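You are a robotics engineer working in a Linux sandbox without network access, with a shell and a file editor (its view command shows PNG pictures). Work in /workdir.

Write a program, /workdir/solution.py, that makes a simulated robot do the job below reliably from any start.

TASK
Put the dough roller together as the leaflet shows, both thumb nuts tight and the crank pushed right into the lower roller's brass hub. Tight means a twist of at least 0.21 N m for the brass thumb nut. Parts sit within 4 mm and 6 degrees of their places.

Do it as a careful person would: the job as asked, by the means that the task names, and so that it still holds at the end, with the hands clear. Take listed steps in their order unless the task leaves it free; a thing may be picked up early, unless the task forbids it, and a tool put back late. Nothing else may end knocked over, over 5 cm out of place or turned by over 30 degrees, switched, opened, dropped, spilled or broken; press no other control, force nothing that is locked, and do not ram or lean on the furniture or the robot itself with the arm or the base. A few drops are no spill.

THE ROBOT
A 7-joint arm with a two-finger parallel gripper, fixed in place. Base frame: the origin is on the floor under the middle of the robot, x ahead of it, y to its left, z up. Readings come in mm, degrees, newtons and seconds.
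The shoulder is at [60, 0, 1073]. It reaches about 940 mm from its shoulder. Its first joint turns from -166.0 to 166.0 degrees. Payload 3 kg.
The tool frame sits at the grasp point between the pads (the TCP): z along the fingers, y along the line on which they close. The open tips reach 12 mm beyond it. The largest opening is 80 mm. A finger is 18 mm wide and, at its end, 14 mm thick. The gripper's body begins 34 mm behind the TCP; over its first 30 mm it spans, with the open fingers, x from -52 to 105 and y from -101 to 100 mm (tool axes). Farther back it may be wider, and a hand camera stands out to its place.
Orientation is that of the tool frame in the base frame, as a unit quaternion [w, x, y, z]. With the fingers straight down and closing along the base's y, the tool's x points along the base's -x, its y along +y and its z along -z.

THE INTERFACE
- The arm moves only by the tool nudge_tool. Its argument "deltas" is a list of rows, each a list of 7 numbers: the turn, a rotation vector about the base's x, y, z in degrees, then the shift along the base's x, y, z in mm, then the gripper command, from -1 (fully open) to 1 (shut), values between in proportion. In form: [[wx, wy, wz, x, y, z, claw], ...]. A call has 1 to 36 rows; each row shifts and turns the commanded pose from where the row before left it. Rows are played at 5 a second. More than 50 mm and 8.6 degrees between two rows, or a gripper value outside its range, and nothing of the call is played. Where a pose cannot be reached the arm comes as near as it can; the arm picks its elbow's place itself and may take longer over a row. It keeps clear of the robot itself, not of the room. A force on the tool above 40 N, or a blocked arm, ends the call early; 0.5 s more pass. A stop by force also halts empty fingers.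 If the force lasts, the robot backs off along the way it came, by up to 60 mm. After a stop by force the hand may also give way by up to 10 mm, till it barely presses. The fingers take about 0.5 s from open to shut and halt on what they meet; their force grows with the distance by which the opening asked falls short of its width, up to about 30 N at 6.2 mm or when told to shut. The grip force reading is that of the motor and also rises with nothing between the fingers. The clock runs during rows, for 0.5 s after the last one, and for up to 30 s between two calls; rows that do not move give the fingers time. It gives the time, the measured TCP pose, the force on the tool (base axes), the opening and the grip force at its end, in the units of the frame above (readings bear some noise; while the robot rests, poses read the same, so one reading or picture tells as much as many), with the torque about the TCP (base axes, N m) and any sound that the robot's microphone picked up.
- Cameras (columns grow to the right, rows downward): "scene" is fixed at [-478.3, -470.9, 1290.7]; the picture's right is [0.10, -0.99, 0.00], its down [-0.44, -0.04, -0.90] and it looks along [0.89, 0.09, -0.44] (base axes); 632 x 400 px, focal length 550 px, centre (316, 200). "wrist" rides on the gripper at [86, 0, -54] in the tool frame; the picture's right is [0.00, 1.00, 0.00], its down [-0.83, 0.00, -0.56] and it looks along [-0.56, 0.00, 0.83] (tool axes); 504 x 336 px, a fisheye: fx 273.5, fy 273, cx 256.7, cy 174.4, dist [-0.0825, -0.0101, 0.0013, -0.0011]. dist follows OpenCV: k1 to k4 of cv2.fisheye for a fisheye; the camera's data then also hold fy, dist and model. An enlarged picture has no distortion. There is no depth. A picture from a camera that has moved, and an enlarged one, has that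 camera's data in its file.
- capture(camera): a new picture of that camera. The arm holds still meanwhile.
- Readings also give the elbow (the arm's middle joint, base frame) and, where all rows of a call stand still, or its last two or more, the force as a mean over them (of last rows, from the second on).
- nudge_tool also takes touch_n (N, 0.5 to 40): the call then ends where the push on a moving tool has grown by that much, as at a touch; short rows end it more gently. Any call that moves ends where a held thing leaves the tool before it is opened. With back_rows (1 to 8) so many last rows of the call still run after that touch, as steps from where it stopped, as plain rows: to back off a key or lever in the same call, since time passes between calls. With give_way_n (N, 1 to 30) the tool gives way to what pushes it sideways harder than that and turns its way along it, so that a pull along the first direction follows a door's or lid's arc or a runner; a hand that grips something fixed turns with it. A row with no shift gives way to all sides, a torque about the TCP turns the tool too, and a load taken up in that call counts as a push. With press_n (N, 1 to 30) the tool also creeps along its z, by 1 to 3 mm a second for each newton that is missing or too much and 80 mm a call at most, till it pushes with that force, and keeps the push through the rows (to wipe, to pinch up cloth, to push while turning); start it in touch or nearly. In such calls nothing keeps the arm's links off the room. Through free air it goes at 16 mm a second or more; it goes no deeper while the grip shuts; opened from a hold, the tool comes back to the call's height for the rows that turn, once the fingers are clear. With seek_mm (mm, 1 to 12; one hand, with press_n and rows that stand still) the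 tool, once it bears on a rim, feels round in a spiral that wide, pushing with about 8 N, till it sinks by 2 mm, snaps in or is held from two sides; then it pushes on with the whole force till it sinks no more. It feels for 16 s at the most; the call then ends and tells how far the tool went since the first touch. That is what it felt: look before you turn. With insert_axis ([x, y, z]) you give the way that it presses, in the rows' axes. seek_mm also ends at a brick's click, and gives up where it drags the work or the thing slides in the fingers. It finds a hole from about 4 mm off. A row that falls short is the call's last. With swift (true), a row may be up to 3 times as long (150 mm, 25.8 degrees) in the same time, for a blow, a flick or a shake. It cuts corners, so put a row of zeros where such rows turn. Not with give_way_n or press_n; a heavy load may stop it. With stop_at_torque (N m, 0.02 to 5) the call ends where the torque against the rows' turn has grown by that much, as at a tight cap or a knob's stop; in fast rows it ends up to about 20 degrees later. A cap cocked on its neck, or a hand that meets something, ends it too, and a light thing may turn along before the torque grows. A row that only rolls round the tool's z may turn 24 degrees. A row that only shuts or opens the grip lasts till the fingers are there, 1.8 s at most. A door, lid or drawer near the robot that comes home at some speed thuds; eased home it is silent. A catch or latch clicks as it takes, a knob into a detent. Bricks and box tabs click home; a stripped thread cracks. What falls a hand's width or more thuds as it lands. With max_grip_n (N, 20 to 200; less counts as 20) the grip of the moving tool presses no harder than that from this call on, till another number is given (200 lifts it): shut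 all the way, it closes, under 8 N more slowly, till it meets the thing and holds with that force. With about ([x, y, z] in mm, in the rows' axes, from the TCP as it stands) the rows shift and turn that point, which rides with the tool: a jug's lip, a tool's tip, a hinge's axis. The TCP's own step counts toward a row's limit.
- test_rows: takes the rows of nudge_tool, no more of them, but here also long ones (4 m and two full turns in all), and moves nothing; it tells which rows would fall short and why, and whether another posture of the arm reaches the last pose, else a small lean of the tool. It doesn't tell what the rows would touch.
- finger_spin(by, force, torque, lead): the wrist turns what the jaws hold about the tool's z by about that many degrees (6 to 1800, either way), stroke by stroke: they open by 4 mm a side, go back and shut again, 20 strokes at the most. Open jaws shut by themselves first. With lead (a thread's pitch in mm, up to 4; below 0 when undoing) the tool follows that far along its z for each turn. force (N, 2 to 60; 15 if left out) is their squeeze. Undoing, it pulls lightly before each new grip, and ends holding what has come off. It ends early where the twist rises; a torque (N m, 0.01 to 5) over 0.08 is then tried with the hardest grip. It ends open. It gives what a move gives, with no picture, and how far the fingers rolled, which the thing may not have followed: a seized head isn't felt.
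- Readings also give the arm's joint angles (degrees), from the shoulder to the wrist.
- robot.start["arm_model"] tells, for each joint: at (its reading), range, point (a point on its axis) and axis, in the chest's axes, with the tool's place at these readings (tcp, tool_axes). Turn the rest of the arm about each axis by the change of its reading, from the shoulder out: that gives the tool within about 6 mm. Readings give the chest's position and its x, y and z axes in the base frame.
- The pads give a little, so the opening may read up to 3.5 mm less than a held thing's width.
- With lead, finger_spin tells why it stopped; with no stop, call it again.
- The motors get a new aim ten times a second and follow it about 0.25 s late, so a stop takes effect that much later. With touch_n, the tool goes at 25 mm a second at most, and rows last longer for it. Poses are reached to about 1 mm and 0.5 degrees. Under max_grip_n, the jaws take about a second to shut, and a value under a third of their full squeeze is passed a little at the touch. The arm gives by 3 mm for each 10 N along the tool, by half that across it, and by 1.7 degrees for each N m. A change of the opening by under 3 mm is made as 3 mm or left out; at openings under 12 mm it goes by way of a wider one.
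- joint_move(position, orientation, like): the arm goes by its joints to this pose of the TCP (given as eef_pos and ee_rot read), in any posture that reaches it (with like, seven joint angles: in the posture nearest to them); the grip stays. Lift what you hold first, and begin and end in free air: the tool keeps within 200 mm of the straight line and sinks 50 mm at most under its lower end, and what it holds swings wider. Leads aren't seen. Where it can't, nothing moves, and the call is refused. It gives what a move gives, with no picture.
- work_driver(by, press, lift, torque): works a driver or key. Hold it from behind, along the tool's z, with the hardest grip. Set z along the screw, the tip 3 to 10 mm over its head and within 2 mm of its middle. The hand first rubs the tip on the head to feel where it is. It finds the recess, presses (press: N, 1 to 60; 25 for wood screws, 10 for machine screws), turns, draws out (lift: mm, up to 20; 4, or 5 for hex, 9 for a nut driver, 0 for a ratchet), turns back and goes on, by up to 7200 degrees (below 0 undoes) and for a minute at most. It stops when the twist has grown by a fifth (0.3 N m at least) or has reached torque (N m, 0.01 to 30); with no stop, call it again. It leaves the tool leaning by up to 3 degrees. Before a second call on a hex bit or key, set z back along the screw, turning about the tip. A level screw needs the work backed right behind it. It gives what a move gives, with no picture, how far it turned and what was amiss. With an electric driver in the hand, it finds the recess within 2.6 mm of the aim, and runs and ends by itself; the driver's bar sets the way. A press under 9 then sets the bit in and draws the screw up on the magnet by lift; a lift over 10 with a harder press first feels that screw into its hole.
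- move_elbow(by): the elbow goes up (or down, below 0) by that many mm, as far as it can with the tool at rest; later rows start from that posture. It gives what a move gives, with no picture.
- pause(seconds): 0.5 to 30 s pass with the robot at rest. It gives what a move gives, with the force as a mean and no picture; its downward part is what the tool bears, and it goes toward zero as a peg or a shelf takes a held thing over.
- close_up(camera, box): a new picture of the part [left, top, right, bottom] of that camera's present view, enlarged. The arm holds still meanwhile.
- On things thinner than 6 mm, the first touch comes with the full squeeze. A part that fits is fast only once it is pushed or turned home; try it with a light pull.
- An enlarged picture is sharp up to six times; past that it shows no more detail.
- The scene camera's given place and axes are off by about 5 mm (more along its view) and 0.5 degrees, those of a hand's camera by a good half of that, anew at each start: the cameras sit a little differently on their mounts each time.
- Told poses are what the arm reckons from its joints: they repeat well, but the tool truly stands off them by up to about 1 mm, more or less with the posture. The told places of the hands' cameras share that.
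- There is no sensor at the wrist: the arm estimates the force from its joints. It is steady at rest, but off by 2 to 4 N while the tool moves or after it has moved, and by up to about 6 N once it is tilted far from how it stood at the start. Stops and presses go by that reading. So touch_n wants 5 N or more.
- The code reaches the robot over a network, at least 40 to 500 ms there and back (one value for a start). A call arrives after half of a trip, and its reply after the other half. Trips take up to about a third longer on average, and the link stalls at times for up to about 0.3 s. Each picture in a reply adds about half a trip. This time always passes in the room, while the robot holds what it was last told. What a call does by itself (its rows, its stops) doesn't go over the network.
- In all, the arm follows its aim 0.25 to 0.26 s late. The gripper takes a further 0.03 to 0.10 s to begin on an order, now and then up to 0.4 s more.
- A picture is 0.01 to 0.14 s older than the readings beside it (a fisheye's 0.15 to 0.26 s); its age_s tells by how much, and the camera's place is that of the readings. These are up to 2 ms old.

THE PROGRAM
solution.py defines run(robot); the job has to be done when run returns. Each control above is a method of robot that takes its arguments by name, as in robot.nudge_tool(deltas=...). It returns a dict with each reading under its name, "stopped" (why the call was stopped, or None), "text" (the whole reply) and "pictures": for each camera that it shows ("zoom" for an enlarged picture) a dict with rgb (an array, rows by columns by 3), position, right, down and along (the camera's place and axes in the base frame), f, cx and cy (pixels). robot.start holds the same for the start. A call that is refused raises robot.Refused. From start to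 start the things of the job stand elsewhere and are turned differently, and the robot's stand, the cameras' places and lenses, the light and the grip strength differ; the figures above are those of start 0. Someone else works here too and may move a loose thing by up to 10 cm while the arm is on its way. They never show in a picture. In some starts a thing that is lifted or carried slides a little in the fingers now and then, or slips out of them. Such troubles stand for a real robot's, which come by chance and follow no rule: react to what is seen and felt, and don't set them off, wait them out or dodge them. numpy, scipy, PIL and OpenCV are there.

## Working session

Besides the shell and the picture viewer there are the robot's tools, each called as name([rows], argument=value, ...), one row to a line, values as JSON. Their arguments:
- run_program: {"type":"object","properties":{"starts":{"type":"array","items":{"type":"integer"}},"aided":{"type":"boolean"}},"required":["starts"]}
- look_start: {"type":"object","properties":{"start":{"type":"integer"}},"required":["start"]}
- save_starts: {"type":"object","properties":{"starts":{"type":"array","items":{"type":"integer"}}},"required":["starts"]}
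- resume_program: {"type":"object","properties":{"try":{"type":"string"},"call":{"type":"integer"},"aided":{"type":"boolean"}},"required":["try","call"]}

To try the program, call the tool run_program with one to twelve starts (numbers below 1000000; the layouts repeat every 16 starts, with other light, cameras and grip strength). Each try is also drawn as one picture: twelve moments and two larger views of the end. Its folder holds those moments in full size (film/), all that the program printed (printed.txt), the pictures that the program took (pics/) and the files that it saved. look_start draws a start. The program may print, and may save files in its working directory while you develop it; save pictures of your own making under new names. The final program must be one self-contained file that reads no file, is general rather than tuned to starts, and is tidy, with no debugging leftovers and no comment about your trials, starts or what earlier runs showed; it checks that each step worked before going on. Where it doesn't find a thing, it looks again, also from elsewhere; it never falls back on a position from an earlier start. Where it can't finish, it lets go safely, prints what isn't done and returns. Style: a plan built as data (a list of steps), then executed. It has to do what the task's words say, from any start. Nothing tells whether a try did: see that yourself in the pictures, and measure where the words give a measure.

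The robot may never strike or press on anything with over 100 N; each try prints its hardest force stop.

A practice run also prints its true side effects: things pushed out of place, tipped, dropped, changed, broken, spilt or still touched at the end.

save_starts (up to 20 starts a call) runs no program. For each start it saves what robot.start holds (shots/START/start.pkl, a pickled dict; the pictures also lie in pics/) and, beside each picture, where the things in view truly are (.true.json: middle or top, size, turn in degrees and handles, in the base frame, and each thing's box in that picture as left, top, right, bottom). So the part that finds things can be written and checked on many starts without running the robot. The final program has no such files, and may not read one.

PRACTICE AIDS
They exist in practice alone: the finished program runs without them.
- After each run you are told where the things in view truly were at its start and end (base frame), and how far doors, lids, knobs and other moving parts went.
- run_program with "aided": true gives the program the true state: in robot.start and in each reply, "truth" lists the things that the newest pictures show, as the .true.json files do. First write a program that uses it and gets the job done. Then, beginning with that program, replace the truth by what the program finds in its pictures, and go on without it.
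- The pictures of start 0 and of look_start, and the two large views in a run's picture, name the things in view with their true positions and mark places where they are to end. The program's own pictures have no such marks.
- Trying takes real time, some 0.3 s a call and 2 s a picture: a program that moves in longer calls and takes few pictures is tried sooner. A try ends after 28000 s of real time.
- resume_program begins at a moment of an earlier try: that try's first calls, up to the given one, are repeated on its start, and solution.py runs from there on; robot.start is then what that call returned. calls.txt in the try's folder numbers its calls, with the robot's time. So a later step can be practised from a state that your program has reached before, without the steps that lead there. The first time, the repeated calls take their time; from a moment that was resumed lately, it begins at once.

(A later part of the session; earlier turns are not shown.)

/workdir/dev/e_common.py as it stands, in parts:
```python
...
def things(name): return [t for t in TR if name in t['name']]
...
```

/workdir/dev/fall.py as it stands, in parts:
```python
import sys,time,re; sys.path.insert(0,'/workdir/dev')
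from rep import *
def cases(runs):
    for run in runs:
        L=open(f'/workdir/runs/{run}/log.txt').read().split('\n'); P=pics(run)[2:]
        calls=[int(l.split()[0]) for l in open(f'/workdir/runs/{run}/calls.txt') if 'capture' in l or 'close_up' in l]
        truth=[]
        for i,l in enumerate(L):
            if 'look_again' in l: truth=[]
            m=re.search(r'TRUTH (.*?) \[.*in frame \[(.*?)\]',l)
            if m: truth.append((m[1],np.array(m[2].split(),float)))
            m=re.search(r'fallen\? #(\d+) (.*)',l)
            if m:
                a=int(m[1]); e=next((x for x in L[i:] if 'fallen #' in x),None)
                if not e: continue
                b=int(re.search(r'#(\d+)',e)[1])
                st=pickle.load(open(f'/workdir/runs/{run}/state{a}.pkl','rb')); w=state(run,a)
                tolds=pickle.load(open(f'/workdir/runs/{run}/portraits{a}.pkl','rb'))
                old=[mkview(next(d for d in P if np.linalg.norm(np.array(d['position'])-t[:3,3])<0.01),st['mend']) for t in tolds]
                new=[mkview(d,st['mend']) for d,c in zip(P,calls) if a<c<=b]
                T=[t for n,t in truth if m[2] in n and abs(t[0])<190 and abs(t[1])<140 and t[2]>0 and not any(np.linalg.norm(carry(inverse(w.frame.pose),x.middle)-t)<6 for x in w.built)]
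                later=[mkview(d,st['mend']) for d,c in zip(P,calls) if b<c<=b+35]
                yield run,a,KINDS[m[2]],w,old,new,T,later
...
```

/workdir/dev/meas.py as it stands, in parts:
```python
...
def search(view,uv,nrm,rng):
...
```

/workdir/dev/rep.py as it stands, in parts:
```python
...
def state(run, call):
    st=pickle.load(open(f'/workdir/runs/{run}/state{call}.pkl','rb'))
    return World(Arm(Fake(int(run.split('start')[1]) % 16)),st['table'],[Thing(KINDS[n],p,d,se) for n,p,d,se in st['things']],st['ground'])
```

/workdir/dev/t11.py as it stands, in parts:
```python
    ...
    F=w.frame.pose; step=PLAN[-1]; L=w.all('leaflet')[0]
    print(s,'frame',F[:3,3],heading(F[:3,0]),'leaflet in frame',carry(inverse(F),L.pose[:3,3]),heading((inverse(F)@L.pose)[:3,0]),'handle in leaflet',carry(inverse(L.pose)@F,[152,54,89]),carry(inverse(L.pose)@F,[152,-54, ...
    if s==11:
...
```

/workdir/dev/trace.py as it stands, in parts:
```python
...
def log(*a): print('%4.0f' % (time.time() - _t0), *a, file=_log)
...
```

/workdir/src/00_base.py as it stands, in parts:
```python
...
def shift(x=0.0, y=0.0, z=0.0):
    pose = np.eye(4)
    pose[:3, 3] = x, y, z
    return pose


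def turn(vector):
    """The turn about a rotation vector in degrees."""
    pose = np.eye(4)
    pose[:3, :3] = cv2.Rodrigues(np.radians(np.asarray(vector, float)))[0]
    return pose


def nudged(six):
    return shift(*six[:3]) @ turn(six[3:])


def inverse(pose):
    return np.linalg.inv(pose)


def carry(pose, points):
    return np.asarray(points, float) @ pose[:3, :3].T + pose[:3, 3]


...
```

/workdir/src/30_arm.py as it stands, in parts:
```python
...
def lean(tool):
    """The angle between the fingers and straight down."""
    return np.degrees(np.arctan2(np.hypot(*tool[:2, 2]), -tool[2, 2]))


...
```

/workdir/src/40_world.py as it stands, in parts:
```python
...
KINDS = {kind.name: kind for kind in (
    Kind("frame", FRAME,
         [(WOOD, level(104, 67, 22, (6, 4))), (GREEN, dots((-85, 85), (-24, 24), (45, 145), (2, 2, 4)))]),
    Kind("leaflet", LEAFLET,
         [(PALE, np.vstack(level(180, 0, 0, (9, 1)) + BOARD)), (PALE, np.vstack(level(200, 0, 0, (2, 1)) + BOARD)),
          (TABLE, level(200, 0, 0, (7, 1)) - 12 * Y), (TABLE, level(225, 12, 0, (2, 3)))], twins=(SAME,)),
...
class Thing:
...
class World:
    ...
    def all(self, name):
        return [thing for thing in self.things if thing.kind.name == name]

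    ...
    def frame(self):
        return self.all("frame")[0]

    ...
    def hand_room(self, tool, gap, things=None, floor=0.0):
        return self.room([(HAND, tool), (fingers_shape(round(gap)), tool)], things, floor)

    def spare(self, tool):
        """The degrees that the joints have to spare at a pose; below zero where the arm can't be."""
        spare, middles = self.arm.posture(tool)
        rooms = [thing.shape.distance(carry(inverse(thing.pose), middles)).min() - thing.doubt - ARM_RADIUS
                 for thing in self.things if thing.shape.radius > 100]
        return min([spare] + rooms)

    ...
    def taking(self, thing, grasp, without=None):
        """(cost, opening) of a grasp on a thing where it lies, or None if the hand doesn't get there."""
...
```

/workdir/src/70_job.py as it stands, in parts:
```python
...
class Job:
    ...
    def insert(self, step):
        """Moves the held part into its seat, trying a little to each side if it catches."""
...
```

run_program(starts=[12,13,14,15,19,22,23,26,29,30,34], aided=true)

```text
start 12: the program ran to its end; ended at 1387 s after 562 calls; force stops 0; side effects: roller pad1 on the floor; picture: runs/045_start12/film.png
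truly, at the start (base frame, mm): dough roller frame middle [447.0, 563.0, 831.0], turned -52.0 degrees; steel flour pan middle [700.0, 383.0, 750.0], turned -167.0 degrees; cream bearing block middle [190.0, 638.0, 763.0], turned -154.0 degrees; cream bearing block middle [89.0, 608.0, 763.0], turned -177.0 degrees; cream bearing block middle [230.0, 468.0, 763.0], turned 7.0 degrees; cream bearing block middle [392.0, 418.0, 763.0], turned 104.0 degrees; black pressure pad middle [170.0, 500.0, 748.0], turned 113.0 degrees; black pressure pad middle [209.0, 578.0, 748.0], turned -167.0 degrees; drive roller middle [185.0, 742.0, 768.0], turned -42.0 degrees; plain roller middle [226.0, 805.0, 768.0], turned -42.0 degrees; green bridge plate middle [562.0, 294.0, 752.0], turned -45.0 degrees; crank with a red handle middle [283.0, 378.0, 748.0], turned -88.0 degrees; brass thumb nut middle [401.0, 309.0, 748.0], turned -29.0 degrees; brass thumb nut middle [592.0, 132.0, 748.0], turned -13.0 degrees
truly, at the end (base frame, mm): dough roller frame middle [447.0, 563.0, 831.0], turned -52.0 degrees; steel flour pan middle [447.0, 563.0, 773.0], turned -52.0 degrees; cream bearing block middle [395.0, 630.0, 861.0], turned -52.0 degrees; cream bearing block middle [394.0, 630.0, 814.0], turned -52.0 degrees; cream bearing block middle [499.0, 497.0, 814.0], turned 128.0 degrees; black pressure pad middle [499.0, 496.0, 893.0], turned -52.0 degrees; drive roller middle [455.0, 553.0, 830.0], turned -52.0 degrees; plain roller middle [448.0, 563.0, 877.0], turned -52.0 degrees; green bridge plate middle [562.0, 294.0, 752.0], turned -45.0 degrees; crank with a red handle middle [283.0, 378.0, 748.0], turned -88.0 degrees; brass thumb nut middle [401.0, 309.0, 748.0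], turned -29.0 degrees; brass thumb nut middle [592.0, 132.0, 748.0], turned -13.0 degrees; leaflet middle [541.0, 852.0, 873.0], turned -51.0 degrees
drive roller: the drive roller slipped out of the fingers
first pressure pad: the pressure pad slipped out of the fingers
second pressure pad: no pressure pad is to be seen
second pressure pad: no pressure pad is to be seen
second pressure pad: no pressure pad is to be seen
second pressure pad: no pressure pad is to be seen
second pressure pad: no pressure pad is to be seen
second pressure pad: given up (test)
second pressure pad: given up (test)
second pressure pad: given up (test)
Not done: second pressure pad; bridge plate; look at the frame with the plate; first thumb nut; second thumb nut; look at the frame with the nuts; crank into the brass hub

start 13: the program ran to its end; ended at 1746 s after 682 calls; force stops 0; side effects: none; picture: runs/045_start13/film.png
truly, at the start (base frame, mm): dough roller frame middle [522.0, 522.0, 831.0], turned -141.0 degrees; steel flour pan middle [782.0, 418.0, 750.0], turned -104.0 degrees; cream bearing block middle [259.0, 568.0, 763.0], turned -138.0 degrees; cream bearing block middle [161.0, 571.0, 763.0], turned -3.0 degrees; cream bearing block middle [120.0, 624.0, 763.0], turned 53.0 degrees; cream bearing block middle [411.0, 636.0, 763.0], turned 118.0 degrees; black pressure pad middle [175.0, 667.0, 748.0], turned 7.0 degrees; black pressure pad middle [286.0, 507.0, 748.0], turned -60.0 degrees; drive roller middle [267.0, 741.0, 768.0], turned -22.0 degrees; plain roller middle [283.0, 814.0, 768.0], turned -22.0 degrees; green bridge plate middle [663.0, 267.0, 752.0], turned 130.0 degrees; crank with a red handle middle [449.0, 297.0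, 748.0], turned -17.0 degrees; brass thumb nut middle [566.0, 230.0, 748.0], turned 1.0 degrees; brass thumb nut middle [527.0, 187.0, 748.0], turned 97.0 degrees
truly, at the end (base frame, mm): dough roller frame middle [522.0, 522.0, 831.0], turned -141.0 degrees; steel flour pan middle [522.0, 522.0, 773.0], turned 38.0 degrees; cream bearing block middle [456.0, 469.0, 814.0], turned -141.0 degrees; cream bearing block middle [456.0, 469.0, 861.0], turned 39.0 degrees; cream bearing block middle [589.0, 575.0, 814.0], turned -141.0 degrees; cream bearing block middle [588.0, 576.0, 861.0], turned -141.0 degrees; black pressure pad middle [455.0, 469.0, 893.0], turned 39.0 degrees; black pressure pad middle [446.0, 797.0, 748.0], turned 115.0 degrees; drive roller middle [512.0, 515.0, 830.0], turned -141.0 degrees; plain roller middle [522.0, 523.0, 877.0], turned 39.0 degrees; green bridge plate middle [663.0, 267.0, 752.0], turned 130.0 degrees; crank with a red handle middle [449.0, 297.0, 748.0], turned -17.0 degrees; brass thumb nut middle [566.0, 230.0, 748.0], turned 1.0 degrees; brass thumb nut middle [527.0, 187.0, 748.0], turned 97.0 degrees; wooden roller cradle middle [269.0, 782.0, 755.0], turned -21.0 degrees; leaflet middle [650.0, 746.0, 873.0], turned -47.0 degrees
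flour pan onto the base: the flour pan slipped out of the fingers
flour pan onto the base: the hand can't get at the flour pan
flour pan onto the base: the fingers met something on their way to the flour pan
second lower bearing block: the bearing block is not where it was
first upper bearing block: the bearing block slipped out of the fingers
second pressure pad: the pressure pad slipped out of the fingers
second pressure pad: the hand can't get at the pressure pad
second pressure pad: the hand can't get at the pressure pad
second pressure pad: the hand can't get at the pressure pad
second pressure pad: the hand can't get at the pressure pad
second pressure pad: given up (test)
second pressure pad: given up (test)
second pressure pad: given up (test)
Not done: second pressure pad; bridge plate; look at the frame with the plate; first thumb nut; second thumb nut; look at the frame with the nuts; crank into the brass hub

start 14: the program ran to its end; ended at 1089 s after 470 calls; force stops 0; side effects: none; picture: runs/045_start14/film.png
truly, at the start (base frame, mm): dough roller frame middle [315.0, 470.0, 831.0], turned -161.0 degrees; steel flour pan middle [580.0, 401.0, 750.0], turned -42.0 degrees; cream bearing block middle [65.0, 517.0, 763.0], turned -180.0 degrees; cream bearing block middle [4.0, 638.0, 763.0], turned -91.0 degrees; cream bearing block middle [96.0, 638.0, 763.0], turned -133.0 degrees; cream bearing block middle [369.0, 700.0, 763.0], turned -152.0 degrees; black pressure pad middle [138.0, 552.0, 748.0], turned 112.0 degrees; black pressure pad middle [3.0, 570.0, 748.0], turned -137.0 degrees; drive roller middle [168.0, 722.0, 768.0], turned -41.0 degrees; plain roller middle [207.0, 786.0, 768.0], turned -41.0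 degrees; green bridge plate middle [702.0, 242.0, 752.0], turned -137.0 degrees; crank with a red handle middle [442.0, 280.0, 748.0], turned -19.0 degrees; brass thumb nut middle [487.0, 118.0, 748.0], turned 128.0 degrees; brass thumb nut middle [591.0, 52.0, 748.0], turned 167.0 degrees
truly, at the end (base frame, mm): dough roller frame middle [315.0, 470.0, 831.0], turned -161.0 degrees; steel flour pan middle [316.0, 470.0, 773.0], turned -161.0 degrees; cream bearing block middle [-81.0, 690.0, 763.0], turned -119.0 degrees; cream bearing block middle [235.0, 443.0, 814.0], turned 19.0 degrees; cream bearing block middle [481.0, 375.0, 763.0], turned -180.0 degrees; cream bearing block middle [369.0, 700.0, 763.0], turned -152.0 degrees; black pressure pad middle [138.0, 552.0, 748.0], turned 112.0 degrees; black pressure pad middle [3.0, 570.0, 748.0], turned -137.0 degrees; drive roller middle [168.0, 722.0, 768.0], turned -41.0 degrees; plain roller middle [207.0, 786.0, 768.0], turned -41.0 degrees; green bridge plate middle [702.0, 242.0, 752.0], turned -137.0 degrees; crank with a red handle middle [442.0, 280.0, 748.0], turned -19.0 degrees; brass thumb nut middle [487.0, 118.0, 748.0], turned 128.0 degrees; brass thumb nut middle [591.0, 52.0, 748.0], turned 167.0 degrees; wooden roller cradle middle [182.0, 758.0, 755.0], turned -41.0 degrees
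first lower bearing block: the bearing block slipped out of the fingers
first lower bearing block: the bearing block does not go into its seat
first lower bearing block: the bearing block does not go into its seat
first lower bearing block: the bearing block does not go into its seat
first lower bearing block: the bearing block does not go into its seat
first lower bearing block: given up (test)
first lower bearing block: given up (test)
first lower bearing block: given up (test)
Not done: first lower bearing block; second lower bearing block; drive roller; turn its socket within the hand's reach; look at the frame with one roller; first upper bearing block; second upper bearing block; plain roller; look at the frame with both rollers; first pressure pad; second pressure pad; bridge plate; look at the frame with the plate; first thumb nut; second thumb nut; look at the frame with the nuts; crank into the brass hub

start 15: the program ran to its end; ended at 1589 s after 642 calls; force stops 1, the hardest at 40 N; side effects: none; picture: runs/045_start15/film.png
truly, at the start (base frame, mm): dough roller frame middle [502.0, 109.0, 831.0], turned -161.0 degrees; steel flour pan middle [628.0, -86.0, 750.0], turned 166.0 degrees; cream bearing block middle [348.0, 282.0, 763.0], turned 82.0 degrees; cream bearing block middle [463.0, 435.0, 763.0], turned 92.0 degrees; cream bearing block middle [669.0, 164.0, 763.0], turned 60.0 degrees; cream bearing block middle [473.0, 266.0, 763.0], turned -167.0 degrees; black pressure pad middle [692.0, 251.0, 748.0], turned -132.0 degrees; black pressure pad middle [722.0, 382.0, 748.0], turned 136.0 degrees; drive roller middle [550.0, 381.0, 768.0], turned -93.0 degrees; plain roller middle [624.0, 389.0, 768.0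], turned -93.0 degrees; green bridge plate middle [480.0, -165.0, 752.0], turned -90.0 degrees; crank with a red handle middle [370.0, -95.0, 748.0], turned 58.0 degrees; brass thumb nut middle [385.0, -187.0, 748.0], turned -92.0 degrees; brass thumb nut middle [357.0, -240.0, 748.0], turned 29.0 degrees
truly, at the end (base frame, mm): dough roller frame middle [502.0, 109.0, 831.0], turned -161.0 degrees; steel flour pan middle [501.0, 110.0, 773.0], turned -161.0 degrees; cream bearing block middle [582.0, 137.0, 861.0], turned 19.0 degrees; cream bearing block middle [422.0, 82.0, 814.0], turned 19.0 degrees; cream bearing block middle [422.0, 82.0, 861.0], turned -161.0 degrees; cream bearing block middle [582.0, 137.0, 814.0], turned 19.0 degrees; black pressure pad middle [422.0, 81.0, 893.0], turned -161.0 degrees; drive roller middle [492.0, 106.0, 830.0], turned -161.0 degrees; plain roller middle [503.0, 109.0, 877.0], turned -161.0 degrees; green bridge plate middle [502.0, 110.0, 913.0], turned -161.0 degrees; crank with a red handle middle [368.0, 66.0, 802.0], turned -163.0 degrees; brass thumb nut middle [573.0, 162.0, 923.0], turned 1.0 degrees; brass thumb nut middle [430.0, 57.0, 922.0], turned 167.0 degrees
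flour pan onto the base: the flour pan is not where it was
second lower bearing block: the bearing block slipped out of the fingers
plain roller: the plain roller slipped out of the fingers
bridge plate: the bridge plate slipped out of the fingers
first thumb nut: the thumb nut slipped out of the fingers
crank into the brass hub: the crank can't be fitted the way it is held
crank into the brass hub: the crank slipped out of the fingers
The dough roller is put together.

start 19: the program ran to its end; ended at 1423 s after 592 calls; force stops 0; side effects: none; picture: runs/045_start19/film.png
truly, at the start (base frame, mm): dough roller frame middle [385.0, 435.0, 831.0], turned -42.0 degrees; steel flour pan middle [653.0, 356.0, 750.0], turned -41.0 degrees; cream bearing block middle [120.0, 439.0, 763.0], turned -96.0 degrees; cream bearing block middle [24.0, 566.0, 763.0], turned -130.0 degrees; cream bearing block middle [487.0, 520.0, 763.0], turned -128.0 degrees; cream bearing block middle [289.0, 316.0, 763.0], turned -153.0 degrees; black pressure pad middle [233.0, 368.0, 748.0], turned -156.0 degrees; black pressure pad middle [178.0, 416.0, 748.0], turned 28.0 degrees; drive roller middle [190.0, 632.0, 768.0], turned -51.0 degrees; plain roller middle [240.0, 688.0, 768.0], turned -51.0 degrees; green bridge plate middle [556.0, 206.0, 752.0], turned -41.0 degrees; crank with a red handle middle [415.0, 179.0, 748.0], turned -137.0 degrees; brass thumb nut middle [516.0, 129.0, 748.0], turned 7.0 degrees; brass thumb nut middle [609.0, 47.0, 748.0], turned -145.0 degrees
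truly, at the end (base frame, mm): dough roller frame middle [385.0, 435.0, 831.0], turned -42.0 degrees; steel flour pan middle [385.0, 435.0, 773.0], turned 138.0 degrees; cream bearing block middle [448.0, 378.0, 814.0], turned 138.0 degrees; cream bearing block middle [322.0, 493.0, 861.0], turned 137.0 degrees; cream bearing block middle [447.0, 378.0, 861.0], turned -43.0 degrees; cream bearing block middle [322.0, 493.0, 814.0], turned 138.0 degrees; black pressure pad middle [233.0, 368.0, 748.0], turned -156.0 degrees; black pressure pad middle [178.0, 416.0, 748.0], turned 28.0 degrees; drive roller middle [394.0, 428.0, 830.0], turned -42.0 degrees; plain roller middle [473.0, 625.0, 762.0], turned -54.0 degrees; green bridge plate middle [556.0, 206.0, 752.0], turned -41.0 degrees; crank with a red handle middle [415.0, 179.0, 748.0], turned -137.0 degrees; brass thumb nut middle [516.0, 129.0, 748.0], turned 7.0 degrees; brass thumb nut middle [609.0, 47.0, 748.0], turned -145.0 degrees; leaflet middle [537.0, 727.0, 873.0], turned -54.0 degrees
first lower bearing block: the bearing block slipped out of the fingers
second upper bearing block: the bearing block slipped out of the fingers
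plain roller: the plain roller slipped out of the fingers
plain roller: no plain roller is to be seen
plain roller: no plain roller is to be seen
plain roller: no plain roller is to be seen
plain roller: no plain roller is to be seen
plain roller: given up (test)
plain roller: given up (test)
plain roller: given up (test)
Not done: plain roller; look at the frame with both rollers; first pressure pad; second pressure pad; bridge plate; look at the frame with the plate; first thumb nut; second thumb nut; look at the frame with the nuts; crank into the brass hub

start 22: the program ran to its end; ended at 1363 s after 619 calls; force stops 0; side effects: none; picture: runs/045_start22/film.png
truly, at the start (base frame, mm): dough roller frame middle [459.0, 430.0, 831.0], turned 49.0 degrees; steel flour pan middle [827.0, 334.0, 750.0], turned -47.0 degrees; cream bearing block middle [237.0, 573.0, 763.0], turned -73.0 degrees; cream bearing block middle [191.0, 670.0, 763.0], turned -66.0 degrees; cream bearing block middle [96.0, 684.0, 763.0], turned -143.0 degrees; cream bearing block middle [535.0, 581.0, 763.0], turned 54.0 degrees; black pressure pad middle [230.0, 489.0, 748.0], turned 29.0 degrees; black pressure pad middle [380.0, 536.0, 748.0], turned -114.0 degrees; drive roller middle [368.0, 640.0, 768.0], turned -46.0 degrees; plain roller middle [413.0, 700.0, 768.0], turned -46.0 degrees; green bridge plate middle [720.0, 160.0, 752.0], turned 126.0 degrees; crank with a red handle middle [582.0, 295.0, 748.0], turned -161.0 degrees; brass thumb nut middle [477.0, 218.0, 748.0], turned -24.0 degrees; brass thumb nut middle [558.0, 195.0, 748.0], turned 115.0 degrees; wooden roller cradle middle [385.0, 674.0, 755.0], turned -46.0 degrees
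truly, at the end (base frame, mm): dough roller frame middle [459.0, 430.0, 831.0], turned 49.0 degrees; steel flour pan middle [459.0, 430.0, 773.0], turned 49.0 degrees; cream bearing block middle [404.0, 366.0, 814.0], turned 49.0 degrees; cream bearing block middle [515.0, 495.0, 814.0], turned -131.0 degrees; cream bearing block middle [515.0, 495.0, 861.0], turned -130.0 degrees; cream bearing block middle [403.0, 367.0, 861.0], turned 49.0 degrees; black pressure pad middle [403.0, 366.0, 893.0], turned -131.0 degrees; drive roller middle [467.0, 440.0, 830.0], turned 49.0 degrees; plain roller middle [459.0, 431.0, 877.0], turned -131.0 degrees; green bridge plate middle [459.0, 429.0, 913.0], turned -131.0 degrees; crank with a red handle middle [582.0, 295.0, 748.0], turned -161.0 degrees; brass thumb nut middle [477.0, 218.0, 748.0], turned -24.0 degrees; brass thumb nut middle [558.0, 195.0, 748.0], turned 115.0 degrees; wooden roller cradle middle [386.0, 675.0, 755.0], turned -46.0 degrees
flour pan onto the base: the flour pan slipped out of the fingers
flour pan onto the base: the flour pan does not sit in the fingers as it did
first upper bearing block: the bearing block slipped out of the fingers
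bridge plate: the bridge plate slipped out of the fingers
bridge plate: the frame does not show clearly
bridge plate: the frame does not show clearly
bridge plate: the frame does not show clearly
bridge plate: the frame does not show clearly
bridge plate: given up (test)
bridge plate: given up (test)
bridge plate: given up (test)
Not done: bridge plate; look at the frame with the plate; first thumb nut; second thumb nut; look at the frame with the nuts; crank into the brass hub

start 23: the program ran to its end; ended at 1249 s after 519 calls; force stops 0; side effects: none; picture: runs/045_start23/film.png
truly, at the start (base frame, mm): dough roller frame middle [348.0, 360.0, 831.0], turned -51.0 degrees; steel flour pan middle [659.0, 253.0, 750.0], turned -46.0 degrees; cream bearing block middle [309.0, 202.0, 763.0], turned 164.0 degrees; cream bearing block middle [455.0, 468.0, 763.0], turned -4.0 degrees; cream bearing block middle [219.0, 290.0, 763.0], turned -180.0 degrees; cream bearing block middle [386.0, 569.0, 763.0], turned -102.0 degrees; black pressure pad middle [145.0, 388.0, 748.0], turned 154.0 degrees; black pressure pad middle [40.0, 562.0, 748.0], turned 19.0 degrees; drive roller middle [170.0, 571.0, 768.0], turned -32.0 degrees; plain roller middle [200.0, 640.0, 768.0], turned -32.0 degrees; green bridge plate middle [538.0, 177.0, 752.0], turned -44.0 degrees; crank with a red handle middle [395.0, 140.0, 748.0], turned 19.0 degrees; brass thumb nut middle [521.0, 54.0, 748.0], turned 83.0 degrees; brass thumb nut middle [598.0, -22.0, 748.0], turned 151.0 degrees; wooden roller cradle middle [179.0, 608.0, 755.0], turned -32.0 degrees
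truly, at the end (base frame, mm): dough roller frame middle [348.0, 360.0, 831.0], turned -51.0 degrees; steel flour pan middle [349.0, 359.0, 773.0], turned 129.0 degrees; cream bearing block middle [294.0, 426.0, 814.0], turned 129.0 degrees; cream bearing block middle [401.0, 294.0, 861.0], turned 129.0 degrees; cream bearing block middle [402.0, 294.0, 814.0], turned -51.0 degrees; cream bearing block middle [543.0, 451.0, 753.0], turned -68.0 degrees; black pressure pad middle [145.0, 388.0, 748.0], turned 154.0 degrees; black pressure pad middle [40.0, 562.0, 748.0], turned 19.0 degrees; drive roller middle [356.0, 350.0, 830.0], turned -51.0 degrees; plain roller middle [200.0, 640.0, 768.0], turned -32.0 degrees; green bridge plate middle [538.0, 177.0, 752.0], turned -44.0 degrees; crank with a red handle middle [395.0, 140.0, 748.0], turned 19.0 degrees; brass thumb nut middle [521.0, 54.0, 748.0], turned 83.0 degrees; brass thumb nut middle [598.0, -22.0, 748.0], turned 151.0 degrees; leaflet middle [641.0, 543.0, 873.0], turned -39.0 degrees
flour pan onto the base: the flour pan slipped out of the fingers
first lower bearing block: the bearing block slipped out of the fingers
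second upper bearing block: the bearing block slipped out of the fingers
second upper bearing block: the bearing block slipped out of the fingers
second upper bearing block: the bearing block slipped out of the fingers
second upper bearing block: the hand can't get at the bearing block
second upper bearing block: the hand can't get at the bearing block
second upper bearing block: given up (test)
second upper bearing block: given up (test)
second upper bearing block: given up (test)
Not done: second upper bearing block; plain roller; look at the frame with both rollers; first pressure pad; second pressure pad; bridge plate; look at the frame with the plate; first thumb nut; second thumb nut; look at the frame with the nuts; crank into the brass hub

start 26: the program ran to its end; ended at 1353 s after 600 calls; force stops 0; side effects: none; picture: runs/045_start26/film.png
truly, at the start (base frame, mm): dough roller frame middle [445.0, 428.0, 831.0], turned -137.0 degrees; steel flour pan middle [756.0, 410.0, 750.0], turned -24.0 degrees; cream bearing block middle [426.0, 583.0, 763.0], turned -126.0 degrees; cream bearing block middle [171.0, 601.0, 763.0], turned -46.0 degrees; cream bearing block middle [495.0, 654.0, 763.0], turned -42.0 degrees; cream bearing block middle [370.0, 544.0, 763.0], turned -31.0 degrees; black pressure pad middle [131.0, 637.0, 748.0], turned 97.0 degrees; black pressure pad middle [315.0, 481.0, 748.0], turned 84.0 degrees; drive roller middle [255.0, 687.0, 768.0], turned -61.0 degrees; plain roller middle [314.0, 734.0, 768.0], turned -61.0 degrees; green bridge plate middle [660.0, 232.0, 752.0], turned 132.0 degrees; crank with a red handle middle [533.0, 186.0, 748.0], turned 17.0 degrees; brass thumb nut middle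 [624.0, 129.0, 748.0], turned -147.0 degrees; brass thumb nut middle [676.0, 36.0, 748.0], turned 91.0 degrees
truly, at the end (base frame, mm): dough roller frame middle [445.0, 428.0, 831.0], turned -137.0 degrees; steel flour pan middle [444.0, 428.0, 773.0], turned 43.0 degrees; cream bearing block middle [382.0, 370.0, 861.0], turned -137.0 degrees; cream bearing block middle [383.0, 371.0, 814.0], turned -137.0 degrees; cream bearing block middle [508.0, 486.0, 861.0], turned 43.0 degrees; cream bearing block middle [508.0, 486.0, 814.0], turned -137.0 degrees; black pressure pad middle [382.0, 371.0, 893.0], turned 43.0 degrees; drive roller middle [437.0, 421.0, 830.0], turned -137.0 degrees; plain roller middle [445.0, 429.0, 877.0], turned -137.0 degrees; green bridge plate middle [445.0, 428.0, 913.0], turned 42.0 degrees; crank with a red handle middle [340.0, 334.0, 802.0], turned -139.0 degrees; brass thumb nut middle [400.0, 352.0, 922.0], turned 39.0 degrees; brass thumb nut middle [489.0, 505.0, 923.0], turned -77.0 degrees
flour pan onto the base: the flour pan slipped out of the fingers
first upper bearing block: the bearing block slipped out of the fingers
plain roller: the plain roller slipped out of the fingers
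first pressure pad: the fingers did not close on the pressure pad as they should
second pressure pad: the pressure pad slipped out of the fingers
The dough roller is put together.

start 29: the program ran to its end; ended at 1368 s after 640 calls; force stops 0; side effects: none; picture: runs/045_start29/film.png
truly, at the start (base frame, mm): dough roller frame middle [522.0, 522.0, 831.0], turned -141.0 degrees; steel flour pan middle [782.0, 418.0, 750.0], turned -104.0 degrees; cream bearing block middle [259.0, 568.0, 763.0], turned -138.0 degrees; cream bearing block middle [161.0, 571.0, 763.0], turned -3.0 degrees; cream bearing block middle [120.0, 624.0, 763.0], turned 53.0 degrees; cream bearing block middle [411.0, 636.0, 763.0], turned 118.0 degrees; black pressure pad middle [175.0, 667.0, 748.0], turned 7.0 degrees; black pressure pad middle [286.0, 507.0, 748.0], turned -60.0 degrees; drive roller middle [267.0, 741.0, 768.0], turned -22.0 degrees; plain roller middle [283.0, 814.0, 768.0], turned -22.0 degrees; green bridge plate middle [663.0, 267.0, 752.0], turned 130.0 degrees; crank with a red handle middle [449.0, 297.0, 748.0], turned -17.0 degrees; brass thumb nut middle [566.0, 230.0, 748.0], turned 1.0 degrees; brass thumb nut middle [527.0, 187.0, 748.0], turned 97.0 degrees
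truly, at the end (base frame, mm): dough roller frame middle [522.0, 522.0, 831.0], turned -141.0 degrees; steel flour pan middle [522.0, 521.0, 773.0], turned 39.0 degrees; cream bearing block middle [589.0, 575.0, 814.0], turned 39.0 degrees; cream bearing block middle [456.0, 469.0, 861.0], turned 39.0 degrees; cream bearing block middle [456.0, 469.0, 814.0], turned 39.0 degrees; black pressure pad middle [455.0, 469.0, 893.0], turned -142.0 degrees; drive roller middle [513.0, 515.0, 830.0], turned -141.0 degrees; plain roller middle [523.0, 523.0, 877.0], turned 39.0 degrees; green bridge plate middle [522.0, 521.0, 913.0], turned 39.0 degrees; crank with a red handle middle [410.0, 436.0, 802.0], turned -143.0 degrees; brass thumb nut middle [472.0, 449.0, 922.0], turned -117.0 degrees; brass thumb nut middle [572.0, 595.0, 923.0], turned -97.0 degrees
flour pan onto the base: the flour pan can't be fitted the way it is held
drive roller: the drive roller slipped out of the fingers
first pressure pad: the pressure pad slipped out of the fingers
second pressure pad: the pressure pad slipped out of the fingers
second pressure pad: the pressure pad slipped out of the fingers
second thumb nut: the thumb nut slipped out of the fingers
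The dough roller is put together.

start 30: the program ran to its end; ended at 3273 s after 735 calls; force stops 0; side effects: roller bearing2 on the floor; picture: runs/045_start30/film.png
truly, at the start (base frame, mm): dough roller frame middle [315.0, 470.0, 831.0], turned -161.0 degrees; steel flour pan middle [580.0, 401.0, 750.0], turned -42.0 degrees; cream bearing block middle [65.0, 517.0, 763.0], turned -180.0 degrees; cream bearing block middle [4.0, 638.0, 763.0], turned -91.0 degrees; cream bearing block middle [96.0, 638.0, 763.0], turned -133.0 degrees; cream bearing block middle [369.0, 700.0, 763.0], turned -152.0 degrees; black pressure pad middle [138.0, 552.0, 748.0], turned 112.0 degrees; black pressure pad middle [3.0, 570.0, 748.0], turned -137.0 degrees; drive roller middle [168.0, 722.0, 768.0], turned -41.0 degrees; plain roller middle [207.0, 786.0, 768.0], turned -41.0 degrees; green bridge plate middle [702.0, 242.0, 752.0], turned -137.0 degrees; crank with a red handle middle [442.0, 280.0, 748.0], turned -19.0 degrees; brass thumb nut middle [487.0, 118.0, 748.0], turned 128.0 degrees; brass thumb nut middle [591.0, 52.0, 748.0], turned 167.0 degrees; wooden roller cradle middle [182.0, 758.0, 755.0], turned -41.0 degrees
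truly, at the end (base frame, mm): dough roller frame middle [315.0, 470.0, 831.0], turned -161.0 degrees; steel flour pan middle [314.0, 471.0, 773.0], turned -161.0 degrees; cream bearing block middle [395.0, 498.0, 814.0], turned 19.0 degrees; cream bearing block middle [235.0, 443.0, 814.0], turned -161.0 degrees; cream bearing block middle [235.0, 443.0, 861.0], turned 19.0 degrees; black pressure pad middle [138.0, 552.0, 748.0], turned 112.0 degrees; black pressure pad middle [3.0, 570.0, 748.0], turned -137.0 degrees; drive roller middle [303.0, 466.0, 830.0], turned -161.0 degrees; plain roller middle [207.0, 786.0, 768.0], turned -41.0 degrees; green bridge plate middle [702.0, 242.0, 752.0], turned -137.0 degrees; crank with a red handle middle [442.0, 280.0, 748.0], turned -19.0 degrees; brass thumb nut middle [487.0, 118.0, 748.0], turned 128.0 degrees; brass thumb nut middle [591.0, 52.0, 748.0], turned 167.0 degrees
flour pan onto the base: the fingers did not close on the flour pan as they should
first upper bearing block: the bearing block slipped out of the fingers
second upper bearing block: the hand can't get at the bearing block
second upper bearing block: the hand can't get at the bearing block
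second upper bearing block: no bearing block is to be seen
second upper bearing block: no bearing block is to be seen
second upper bearing block: the hand can't get at the bearing block
second upper bearing block: given up (test)
second upper bearing block: given up (test)
second upper bearing block: given up (test)
Not done: second upper bearing block; plain roller; look at the frame with both rollers; first pressure pad; second pressure pad; bridge plate; look at the frame with the plate; first thumb nut; second thumb nut; look at the frame with the nuts; crank into the brass hub

start 34: the program ran to its end; ended at 1124 s after 388 calls; force stops 0; side effects: none; picture: runs/045_start34/film.png
truly, at the start (base frame, mm): dough roller frame middle [414.0, 541.0, 831.0], turned -45.0 degrees; steel flour pan middle [732.0, 488.0, 750.0], turned -123.0 degrees; cream bearing block middle [257.0, 487.0, 763.0], turned -12.0 degrees; cream bearing block middle [127.0, 698.0, 763.0], turned 2.0 degrees; cream bearing block middle [389.0, 732.0, 763.0], turned -64.0 degrees; cream bearing block middle [477.0, 669.0, 763.0], turned 2.0 degrees; black pressure pad middle [110.0, 584.0, 748.0], turned 69.0 degrees; black pressure pad middle [223.0, 617.0, 748.0], turned 14.0 degrees; drive roller middle [194.0, 774.0, 768.0], turned -54.0 degrees; plain roller middle [247.0, 827.0, 768.0], turned -54.0 degrees; green bridge plate middle [552.0, 303.0, 752.0], turned -40.0 degrees; crank with a red handle middle [321.0, 397.0, 748.0], turned -120.0 degrees; brass thumb nut middle [570.0, 167.0, 748.0], turned -52.0 degrees; brass thumb nut middle [753.0, 256.0, 748.0], turned -33.0 degrees
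truly, at the end (base frame, mm): dough roller frame middle [414.0, 541.0, 831.0], turned -45.0 degrees; steel flour pan middle [415.0, 540.0, 773.0], turned -45.0 degrees; cream bearing block middle [354.0, 601.0, 814.0], turned 135.0 degrees; cream bearing block middle [474.0, 481.0, 814.0], turned -45.0 degrees; cream bearing block middle [389.0, 732.0, 763.0], turned -64.0 degrees; cream bearing block middle [477.0, 669.0, 763.0], turned 2.0 degrees; black pressure pad middle [110.0, 584.0, 748.0], turned 69.0 degrees; black pressure pad middle [223.0, 617.0, 748.0], turned 14.0 degrees; drive roller middle [335.0, 651.0, 849.0], turned -47.0 degrees; plain roller middle [247.0, 827.0, 768.0], turned -54.0 degrees; green bridge plate middle [552.0, 303.0, 752.0], turned -40.0 degrees; crank with a red handle middle [321.0, 397.0, 748.0], turned -120.0 degrees; brass thumb nut middle [570.0, 167.0, 748.0], turned -52.0 degrees; brass thumb nut middle [753.0, 256.0, 748.0], turned -33.0 degrees; leaflet middle [525.0, 827.0, 873.0], turned -46.0 degrees
drive roller: the drive roller slipped out of the fingers
drive roller: no drive roller is to be seen
drive roller: no drive roller is to be seen
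drive roller: no drive roller is to be seen
drive roller: no drive roller is to be seen
drive roller: given up (test)
drive roller: given up (test)
drive roller: given up (test)
Not done: drive roller; turn its socket within the hand's reach; look at the frame with one roller; first upper bearing block; second upper bearing block; plain roller; look at the frame with both rollers; first pressure pad; second pressure pad; bridge plate; look at the frame with the plate; first thumb nut; second thumb nut; look at the frame with the nuts; crank into the brass hub
```

```bash
cd /workdir; sort -k4 -n /tmp/mem.log | tail -1; show(){ grep -A400 "$2" runs/045_start$1/log.txt | grep -vE "fit |stop #|joint_move|TRUTH|measure_frame|surveyed|detect (cradle|crank|thumb|bridge|flour|pressure)" | cut -c1-165 | sed 's/  */ /g' | head -$3; }; echo == 14; show 14 "FORCED" 16; echo == 34; show 34 "FORCED" 22; echo == 22; grep -A30 "FORCED DROP bridge" runs/045_start22/log.txt | grep -E "frame" | cut -c1-120 | head -5
```

```text
20:37:32 Mem: 3984 3498 177 13 552 485
== 14
 298 FORCED DROP bearing block row 21 at [234.6 442.6 962.4] in frame [ 85. 0. 222.]
 304 TROUBLE #90 insert the bearing block slipped out of the fingers
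 304 look_again
 367 refine cradle o0 sup 0.60 n 2000 d [-1.6 1.7 -0.2 0. -0. -4.1] at [182. 758.4 756. ] 139 up [ 0. -0. 1.]
 372 detect drive roller (array([168.6, 721.9, 768.2]), 'up', array([-0., 0., 1.]), 2.5)
 377 refine plain roller o0 sup 0.37 n 537 d [15.6 10.8 0. 0. 0. 3.2] at [926.6 556.2 763.2] 137 up [ 0. -0. 1.]
 379 refine plain roller o0 sup 0.52 n 1604 d [-3. 7.8 -0.3 0. 0. -3. ] at [206.7 787. 768.1] 140 up [0. 0. 1.]
 379 detect plain roller (array([206.7, 787. , 768.1]), 'up', array([0., 0., 1.]), 2.5)
 405 detect bearing block (array([369.8, 700.9, 763.9]), 'up', array([0., 0., 1.]), 2.5)
 427 detect bearing block (array([ 65. , 516.7, 763.6]), 'up', array([-0., -0., 1.]), 2.5)
 430 detect bearing block (array([ 95.6, 638.1, 763.7]), 'up', array([-0., -0., 1.]), 2.5)
 432 refine bearing block o0 sup 0.41 n 1000 d [ 11.5 -8.1 -0. 0. 0. -67.3] at [993.6 217.1 783.9] -67 up [-0. 0. 1.]
 436 detect bearing block (array([1002.6, 213.2, 763.9]), 'up', array([ 0., -0., -1.]), 2.5)
 446 take bearing block [ 65. 516.7 763.6] cost 0.5 open 40.8 lean 4
 461 sight bearing block o8 sup 0.94 n 500 d [ 0. 0.8 0.3 0. -0. 0.6] at [ 65. 517.5 763.8] 1 up [-0. 0. 1.]
 467 took True gap 24.8
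== 34
 423 FORCED DROP drive roller row 16 at [360.8 625.1 954.2] in frame [-96.2 22. 214.2]
 429 TROUBLE #136 insert the drive roller slipped out of the fingers
 429 look_again
 489 refine cradle o0 sup 0.50 n 1836 d [-3. -3.7 0. 0. 0. 0.3] at [215.3 806.4 755.4] -54 up [-0. -0. 1.]
 491 refine drive roller o0 sup 0.40 n 990 d [ 3.4 8.8 -0. 0. -0. 8.1] at [456.3 661.5 762.4] -142 up [-0. 0. 1.]
 491 refine drive roller o0 sup 0.27 n 1371 d [10.7 8. 0.1 0. -0. 3. ] at [396.4 701.9 762.5] -99 up [-0. 0. 1.]
 491 refine drive roller o0 sup 0.25 n 739 d [ 2. 12.9 -0. 0. -0. 2.8] at [1038.5 310.7 762.4] -99 up [-0. 0. 1.]
 491 detect drive roller (array([1038.5, 310.7, 762.4]), 'up', array([-0., 0., 1.]), 6.0)
 493 detect plain roller (array([246.4, 828.3, 767.6]), 'up', array([-0., 0., 1.]), 2.5)
 494 refine crank o0 sup 0.59 n 2000 d [-1.6 -2.9 -0.1 0. -0. 0.9] at [321.4 397.3 747.8] -120 up [-0. 0. 1.]
 497 detect bearing block (array([476.9, 670.4, 763.1]), 'up', array([-0., 0., 1.]), 2.5)
 502 detect bearing block (array([388.2, 733.3, 763.1]), 'up', array([-0., 0., 1.]), 2.5)
 517 check_seat drive roller o18 sup 0.33 n 454 d [ 3.6 0.9 -7.9 0. 0.8 -0.3]
 524 check_seat drive roller o19 sup 0.26 n 882 d [ 2.8 1.2 -0.1 0. 1.5 -1.2]
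 531 check_seat drive roller o20 sup 0.25 n 1203 d [ 2.8 -1.8 -4.3 0. -1. 0.7]
 531 fallen? #177 drive roller
 545 fallen #185 [-107.2 21.9 140. ] [75.6 -0.3 92. ]
 545 inspect #185 drive roller [352.9 633.1 880.3]
 571 inspect drive roller o21 sup 0.36 n 730 d [ 23.7 26.3 -49. 26.9 15. -120.6] at [376.6 659.4 831.3] -123 up [-0. -0. 1.]
 571 inspected False [ 382.8 669. 836.7 26.9 15. -120.6]
 571 inspect #192 drive roller [466.1 487.9 832.1]
 594 inspect drive roller o22 sup 0.27 n 503 d [ 15.8 14.8 -52.3 -70.3 -25.3 -123.8] at [481.9 502.7 779.8] -139 up [ 1. -0. 1.]
== 22
1343   FORCED DROP bridge plate row 24 at [459.  430.3 949.9] in frame [ -0.    0.  209.5]
1376     refine frame o0 sup 0.60 n 2000 d [ 0.4  0.4 -0.1 -0.  -0.   0.1] at [459.4 430.7 831. ] 49 up [-0.  0.  1.]
1391     measure_frame frame o56 sup 0.47 n 2000 d [-0.4 -0.4  0.3 -0.  -0.  -0.1]
1391     fit frame sup 0.47 n 2000 d [-0.  0.  0.  0. -0. -0.]
1391     fit frame sup 0.47 n 2000 d [ 0.  0. -0.  0. -0. -0.]
```

```bash
cd /workdir && show(){ grep -A400 "$2" runs/045_start$1/log.txt | grep -E "$4" | cut -c1-150 | sed 's/  */ /g' | head -$3; }; echo == 23; show 23 "second upper bearing" 24 "FORCED|take|took|TROUBLE|put_down|left the|sight"; echo == 29; show 29 "second pressure" 14 "FORCED|take|took|TROUBLE|put_down|left the"; echo == 13; show 13 "flour pan onto" 16 "FORCED|take|took|TROUBLE|put_down|fallen #|inspected|stop"; echo; grep -h "refine \(bearing\|pressure\|thumb\)" runs/04[345]*/log.txt | awk '{print $3, int($7*20)/20}' | sort | uniq -c | tr '\n' ';'
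```

```text
== 23
 699 take bearing block [756.5 24.9 755.8] cost 8 open 40.8 lean 55
 706 sight bearing block o24 sup 0.91 n 359 d [ 1.2 0.2 0.3 -0. 0. -0.1] at [757.7 25.1 756. ] 150 up [-0. 1. -0.]
 714 took True gap 24.9
 714 put_down
 733 take bearing block [744.9 -18.4 755.8] cost 5 open 40.8 lean 35
 737 sight bearing block o25 sup 0.86 n 500 d [ 0.9 0.4 0.1 0. -0. 0.1] at [745.8 -18. 755.9] 0 up [ 0. 1. -0.]
 739 sight bearing block o26 sup 0.22 n 500 d [ 0.8 2.6 -0.1 0. 0. -178.7] at [745.7 -15.8 763. ] -179 up [-0. -0. 1.]
 739 sight bearing block o27 sup 0.46 n 493 d [ 3.7 5. -0.2 0. -0. 89.6] at [748.6 -13.4 752.2] 107 up [-1. 0. 0.]
 740 sight bearing block o28 sup 0.87 n 500 d [ 0.9 0.4 0.1 0. -0. 0.1] at [745.8 -18. 755.9] 0 up [ 0. 1. -0.]
 741 sight bearing block o29 sup 0.23 n 492 d [ 2.1 -6.4 0. 0. 0. 1.4] at [747. -24.8 763.1] -179 up [ 0. 0. -1.]
 748 took True gap 24.6
 748 put_down
 755 take bearing block [744.9 4.8 763.1] cost 0.5 open 40.8 lean 4
 759 sight bearing block o30 sup 0.95 n 500 d [ 0.4 -0.5 0.3 0. -0. 0.1] at [745.3 4.3 763.3] 0 up [0. 0. 1.]
 764 took True gap 24.9
 768 stop #332 ('stopped in row 19: the held thing left the tool; the commanded pose is now the measured one', [37.1, 27.2, -7.7, 116.3, 2.3, 39.6
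 768 TROUBLE #332 insert the bearing block slipped out of the fingers
 845 take bearing block [622.4 314.3 755.6] cost 8 open 40.8 lean 35
 856 sight bearing block o32 sup 0.90 n 482 d [-0.1 -0.4 0.3 -0. -0. -0.1] at [622.3 313.9 755.9] 160 up [-0. 1. -0.]
 857 sight bearing block o33 sup 0.59 n 500 d [ -2.5 -8.2 -0.4 0. -0. -22. ] at [619.9 306.1 762.7] -22 up [0. 0. 1.]
 857 sight bearing block o34 sup 0.43 n 500 d [ 4. 6.4 -0.1 -0. -0. -120.2] at [626.4 320.7 752.3] -68 up [-1. 0. 0.]
 857 sight bearing block o35 sup 0.90 n 482 d [ -0.1 -0.4 0.2 -0. 0. 159.8] at [622.3 313.9 755.9] 160 up [-0. 1. -0.]
 858 sight bearing block o36 sup 0.50 n 500 d [ -5.2 -7.2 0. -0. -0. 169.2] at [617.2 307.1 763.1] -11 up [ 0. -0. -1.]
 863 took True gap 24.9
== 29
1065 take pressure pad [156.8 596.2 756.4] cost 5 open 40.2 lean 55
1077 stop #402 ('stopped in row 3: the held thing left the tool; the commanded pose is now the measured one', [69.1, 35.1, -1.2, 114.0, 76.3, 57.2
1077 TROUBLE #402 take the pressure pad slipped out of the fingers
1150 take pressure pad [180.1 582.7 748.2] cost 0.0 open 40.2 lean 0
1164 took True gap 24.0
1167 stop #443 ('stopped in row 13: the held thing left the tool; the commanded pose is now the measured one', [64.3, 42.2, -1.8, 93.6, 2.0, 44.0,
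1167 TROUBLE #443 insert the pressure pad slipped out of the fingers
1258 take pressure pad [347.9 610.8 748. ] cost 0.0 open 40.2 lean 0
1272 took True gap 24.3
1288 take bridge plate [665.1 265.9 751.4] cost 0.0 open 29.8 lean 0
1297 took True gap 13.8
1339 take thumb nut [567.5 228.9 748.8] cost 0.0 open 44.8 lean 0
1350 took True gap 29.2
1372 take thumb nut [527.3 185.6 748.8] cost 0.0 open 44.8 lean 0
== 13
 244 take flour pan [780.7 417.9 750.6] cost 1.5 open 18.5 lean 0
 249 took False gap 18.2
 250 take flour pan [783.1 423.9 750.4] cost 1.5 open 18.5 lean 0
 259 took True gap 2.6
 261 FORCED DROP flour pan row 15 at [567.3 512. 967.6] in frame [-29.3 36.9 227.1]
 264 stop #62 (None, [68.8, 32.1, -20.6, 90.6, 12.5, 59.6, 4.1]) heard: thud [485.0, 543.6, 967.7] F [-0.3, -1.3, 1.8] gap 0.0
 265 TROUBLE #63 insert the flour pan slipped out of the fingers
 484 fallen #117 [-65.6 93.6 53.1]
 536 inspected True [ 637. 484.7 749.7 -21.1 15.1 -117.7]
 538 TROUBLE #124 put_in the hand can't get at the flour pan
 680 take flour pan [643.9 487. 750.4] cost 0.0 open 18.5 lean 0
 699 stop #164 touch [691.3, 456.1, 762.6] F [0.5, 0.3, 1.2] gap 18.6
 700 TROUBLE #165 take the fingers met something on their way to the flour pan
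 813 take flour pan [639.8 485.6 751. ] cost 0.0 open 18.5 lean 0
 827 took False gap 18.2
 950 inspected True [ 640.8 484.8 758. -11.3 19.9 -119.9]

      1 bearing 0.15;     56 bearing 0.2;     74 bearing 0.25;      7 bearing 0.3;     17 bearing 0.35;     20 bearing 0.4;      8 bearing 0.45;      5 bearing 0.5;     11 bearing 0.55;      3 bearing 0.6;      5 pressure 0;      1 pressure 0.35;      1 pressure 0.4;      3 pressure 0.45;      4 pressure 0.5;      2 pressure 0.55;      1 thumb 0;      3 thumb 0.5;      1 thumb 0.55;
```

```bash
cd /workdir && cat > /tmp/stuck.py <<'EOF'
import sys,re; sys.path.insert(0,'/workdir/dev')
from rep import *
for run,name in (('045_start23','bearing block'),('045_start13','pressure pad')):
    L=open(f'/workdir/runs/{run}/log.txt').read().split('\n')
    a=int([re.search(r'#(\d+)',l)[1] for l in L if 'surveyed' in l][-1]); w=state(run,a)
    l=[l for l in L if 'inspected True' in l][-1]; v=np.array(l[l.index('[')+1:-1].split(),float); kind=KINDS[name]
    th=Thing(kind,nudged(v),1.0); leaf=w.all('leaflet')[0]
    print(run,'in leaflet',carry(inverse(leaf.pose),th.middle),'in frame',carry(inverse(w.frame.pose),th.middle),'up',th.pose[2,:3],'r',np.linalg.norm((th.middle-w.arm.shoulder)[:2]), leaf.doubt)
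    w.things.append(th); base=th.pose
    for tw in (0,15,-15,30,-30):
        th.pose=shift(*th.middle)@turn(tw*Z)@shift(*-th.middle)@base
        ok=[(g.cost,round(lean(th.pose@g.pose)),g.width) for g in kind.ways_aside if w.taking(th,g)]
        rows=[(min(w.hand_room(t,g.width+10,[leaf]),w.hand_room(t,g.width+10,[w.frame])),w.hand_room(t,g.width+10,[leaf]),w.hand_room(t,g.width+10,[w.frame]),w.spare(t),lean(t)) for g in kind.ways_aside if lean(t:=th.pose@g.pose)<57]
        print(tw,len(ok),np.array(ok[:2]).ravel(),'best',np.array(max(rows)),'best reachable',np.array(max([r for r in rows if r[3]>2],default=[0])))
EOF
python /tmp/stuck.py
```

```text
045_start23 in leaflet [-17.9 -36.6  12.3] in frame [ 52.9 208.5  12.1] up [-1.  0.  0.] r 661.1671021900344 3.0
0 0 [] best [ 13.   13.   13.  -33.   43.9] best reachable [-6.9 -6.9 16.2 26.2  0.1]
15 1 [15.   0.  46.4] best [ 13.4  13.4  13.4 -20.1  22. ] best reachable [ 5.1  5.1 16.1 26.   0.1]
-15 3 [12.   0.  31.8 13.5  0.  31.8] best [ 13.5  13.5  13.5 -31.8  21.9] best reachable [10.9 10.9 16.2 26.3  0.1]
30 5 [13.5  0.  46.4 13.5  0.  46.4] best [16.1 16.1 16.1 26.   0.1] best reachable [16.1 16.1 16.1 26.   0.1]
-30 5 [12.   0.  31.8 13.5  0.  31.8] best [16.2 16.2 16.2 26.3  0.1] best reachable [16.2 16.2 16.2 26.3  0.1]
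045_start13 in leaflet [-174.7  -20.6    6.7] in frame [-111.6 -262.2    7.1] up [-0.  0.  1.] r 885.1495942980758 3.0
0 0 [] best [ 5.2  5.2  5.2 -1.   0.9] best reachable [0]
15 3 [ 5.  55.  24.2 18.7 44.  25. ] best [ 6.3  6.3  6.3 -1.   8.3] best reachable [ 3.2  3.2  3.2 11.4 46.3]
-15 0 [] best [ 3.2  3.2  3.2 -1.  46.3] best reachable [0]
30 0 [] best [ 5.2  5.2  5.2 -1.   0.9] best reachable [0]
-30 0 [] best [ 3.2  3.2  3.2 -1.  46.3] best reachable [0]
```

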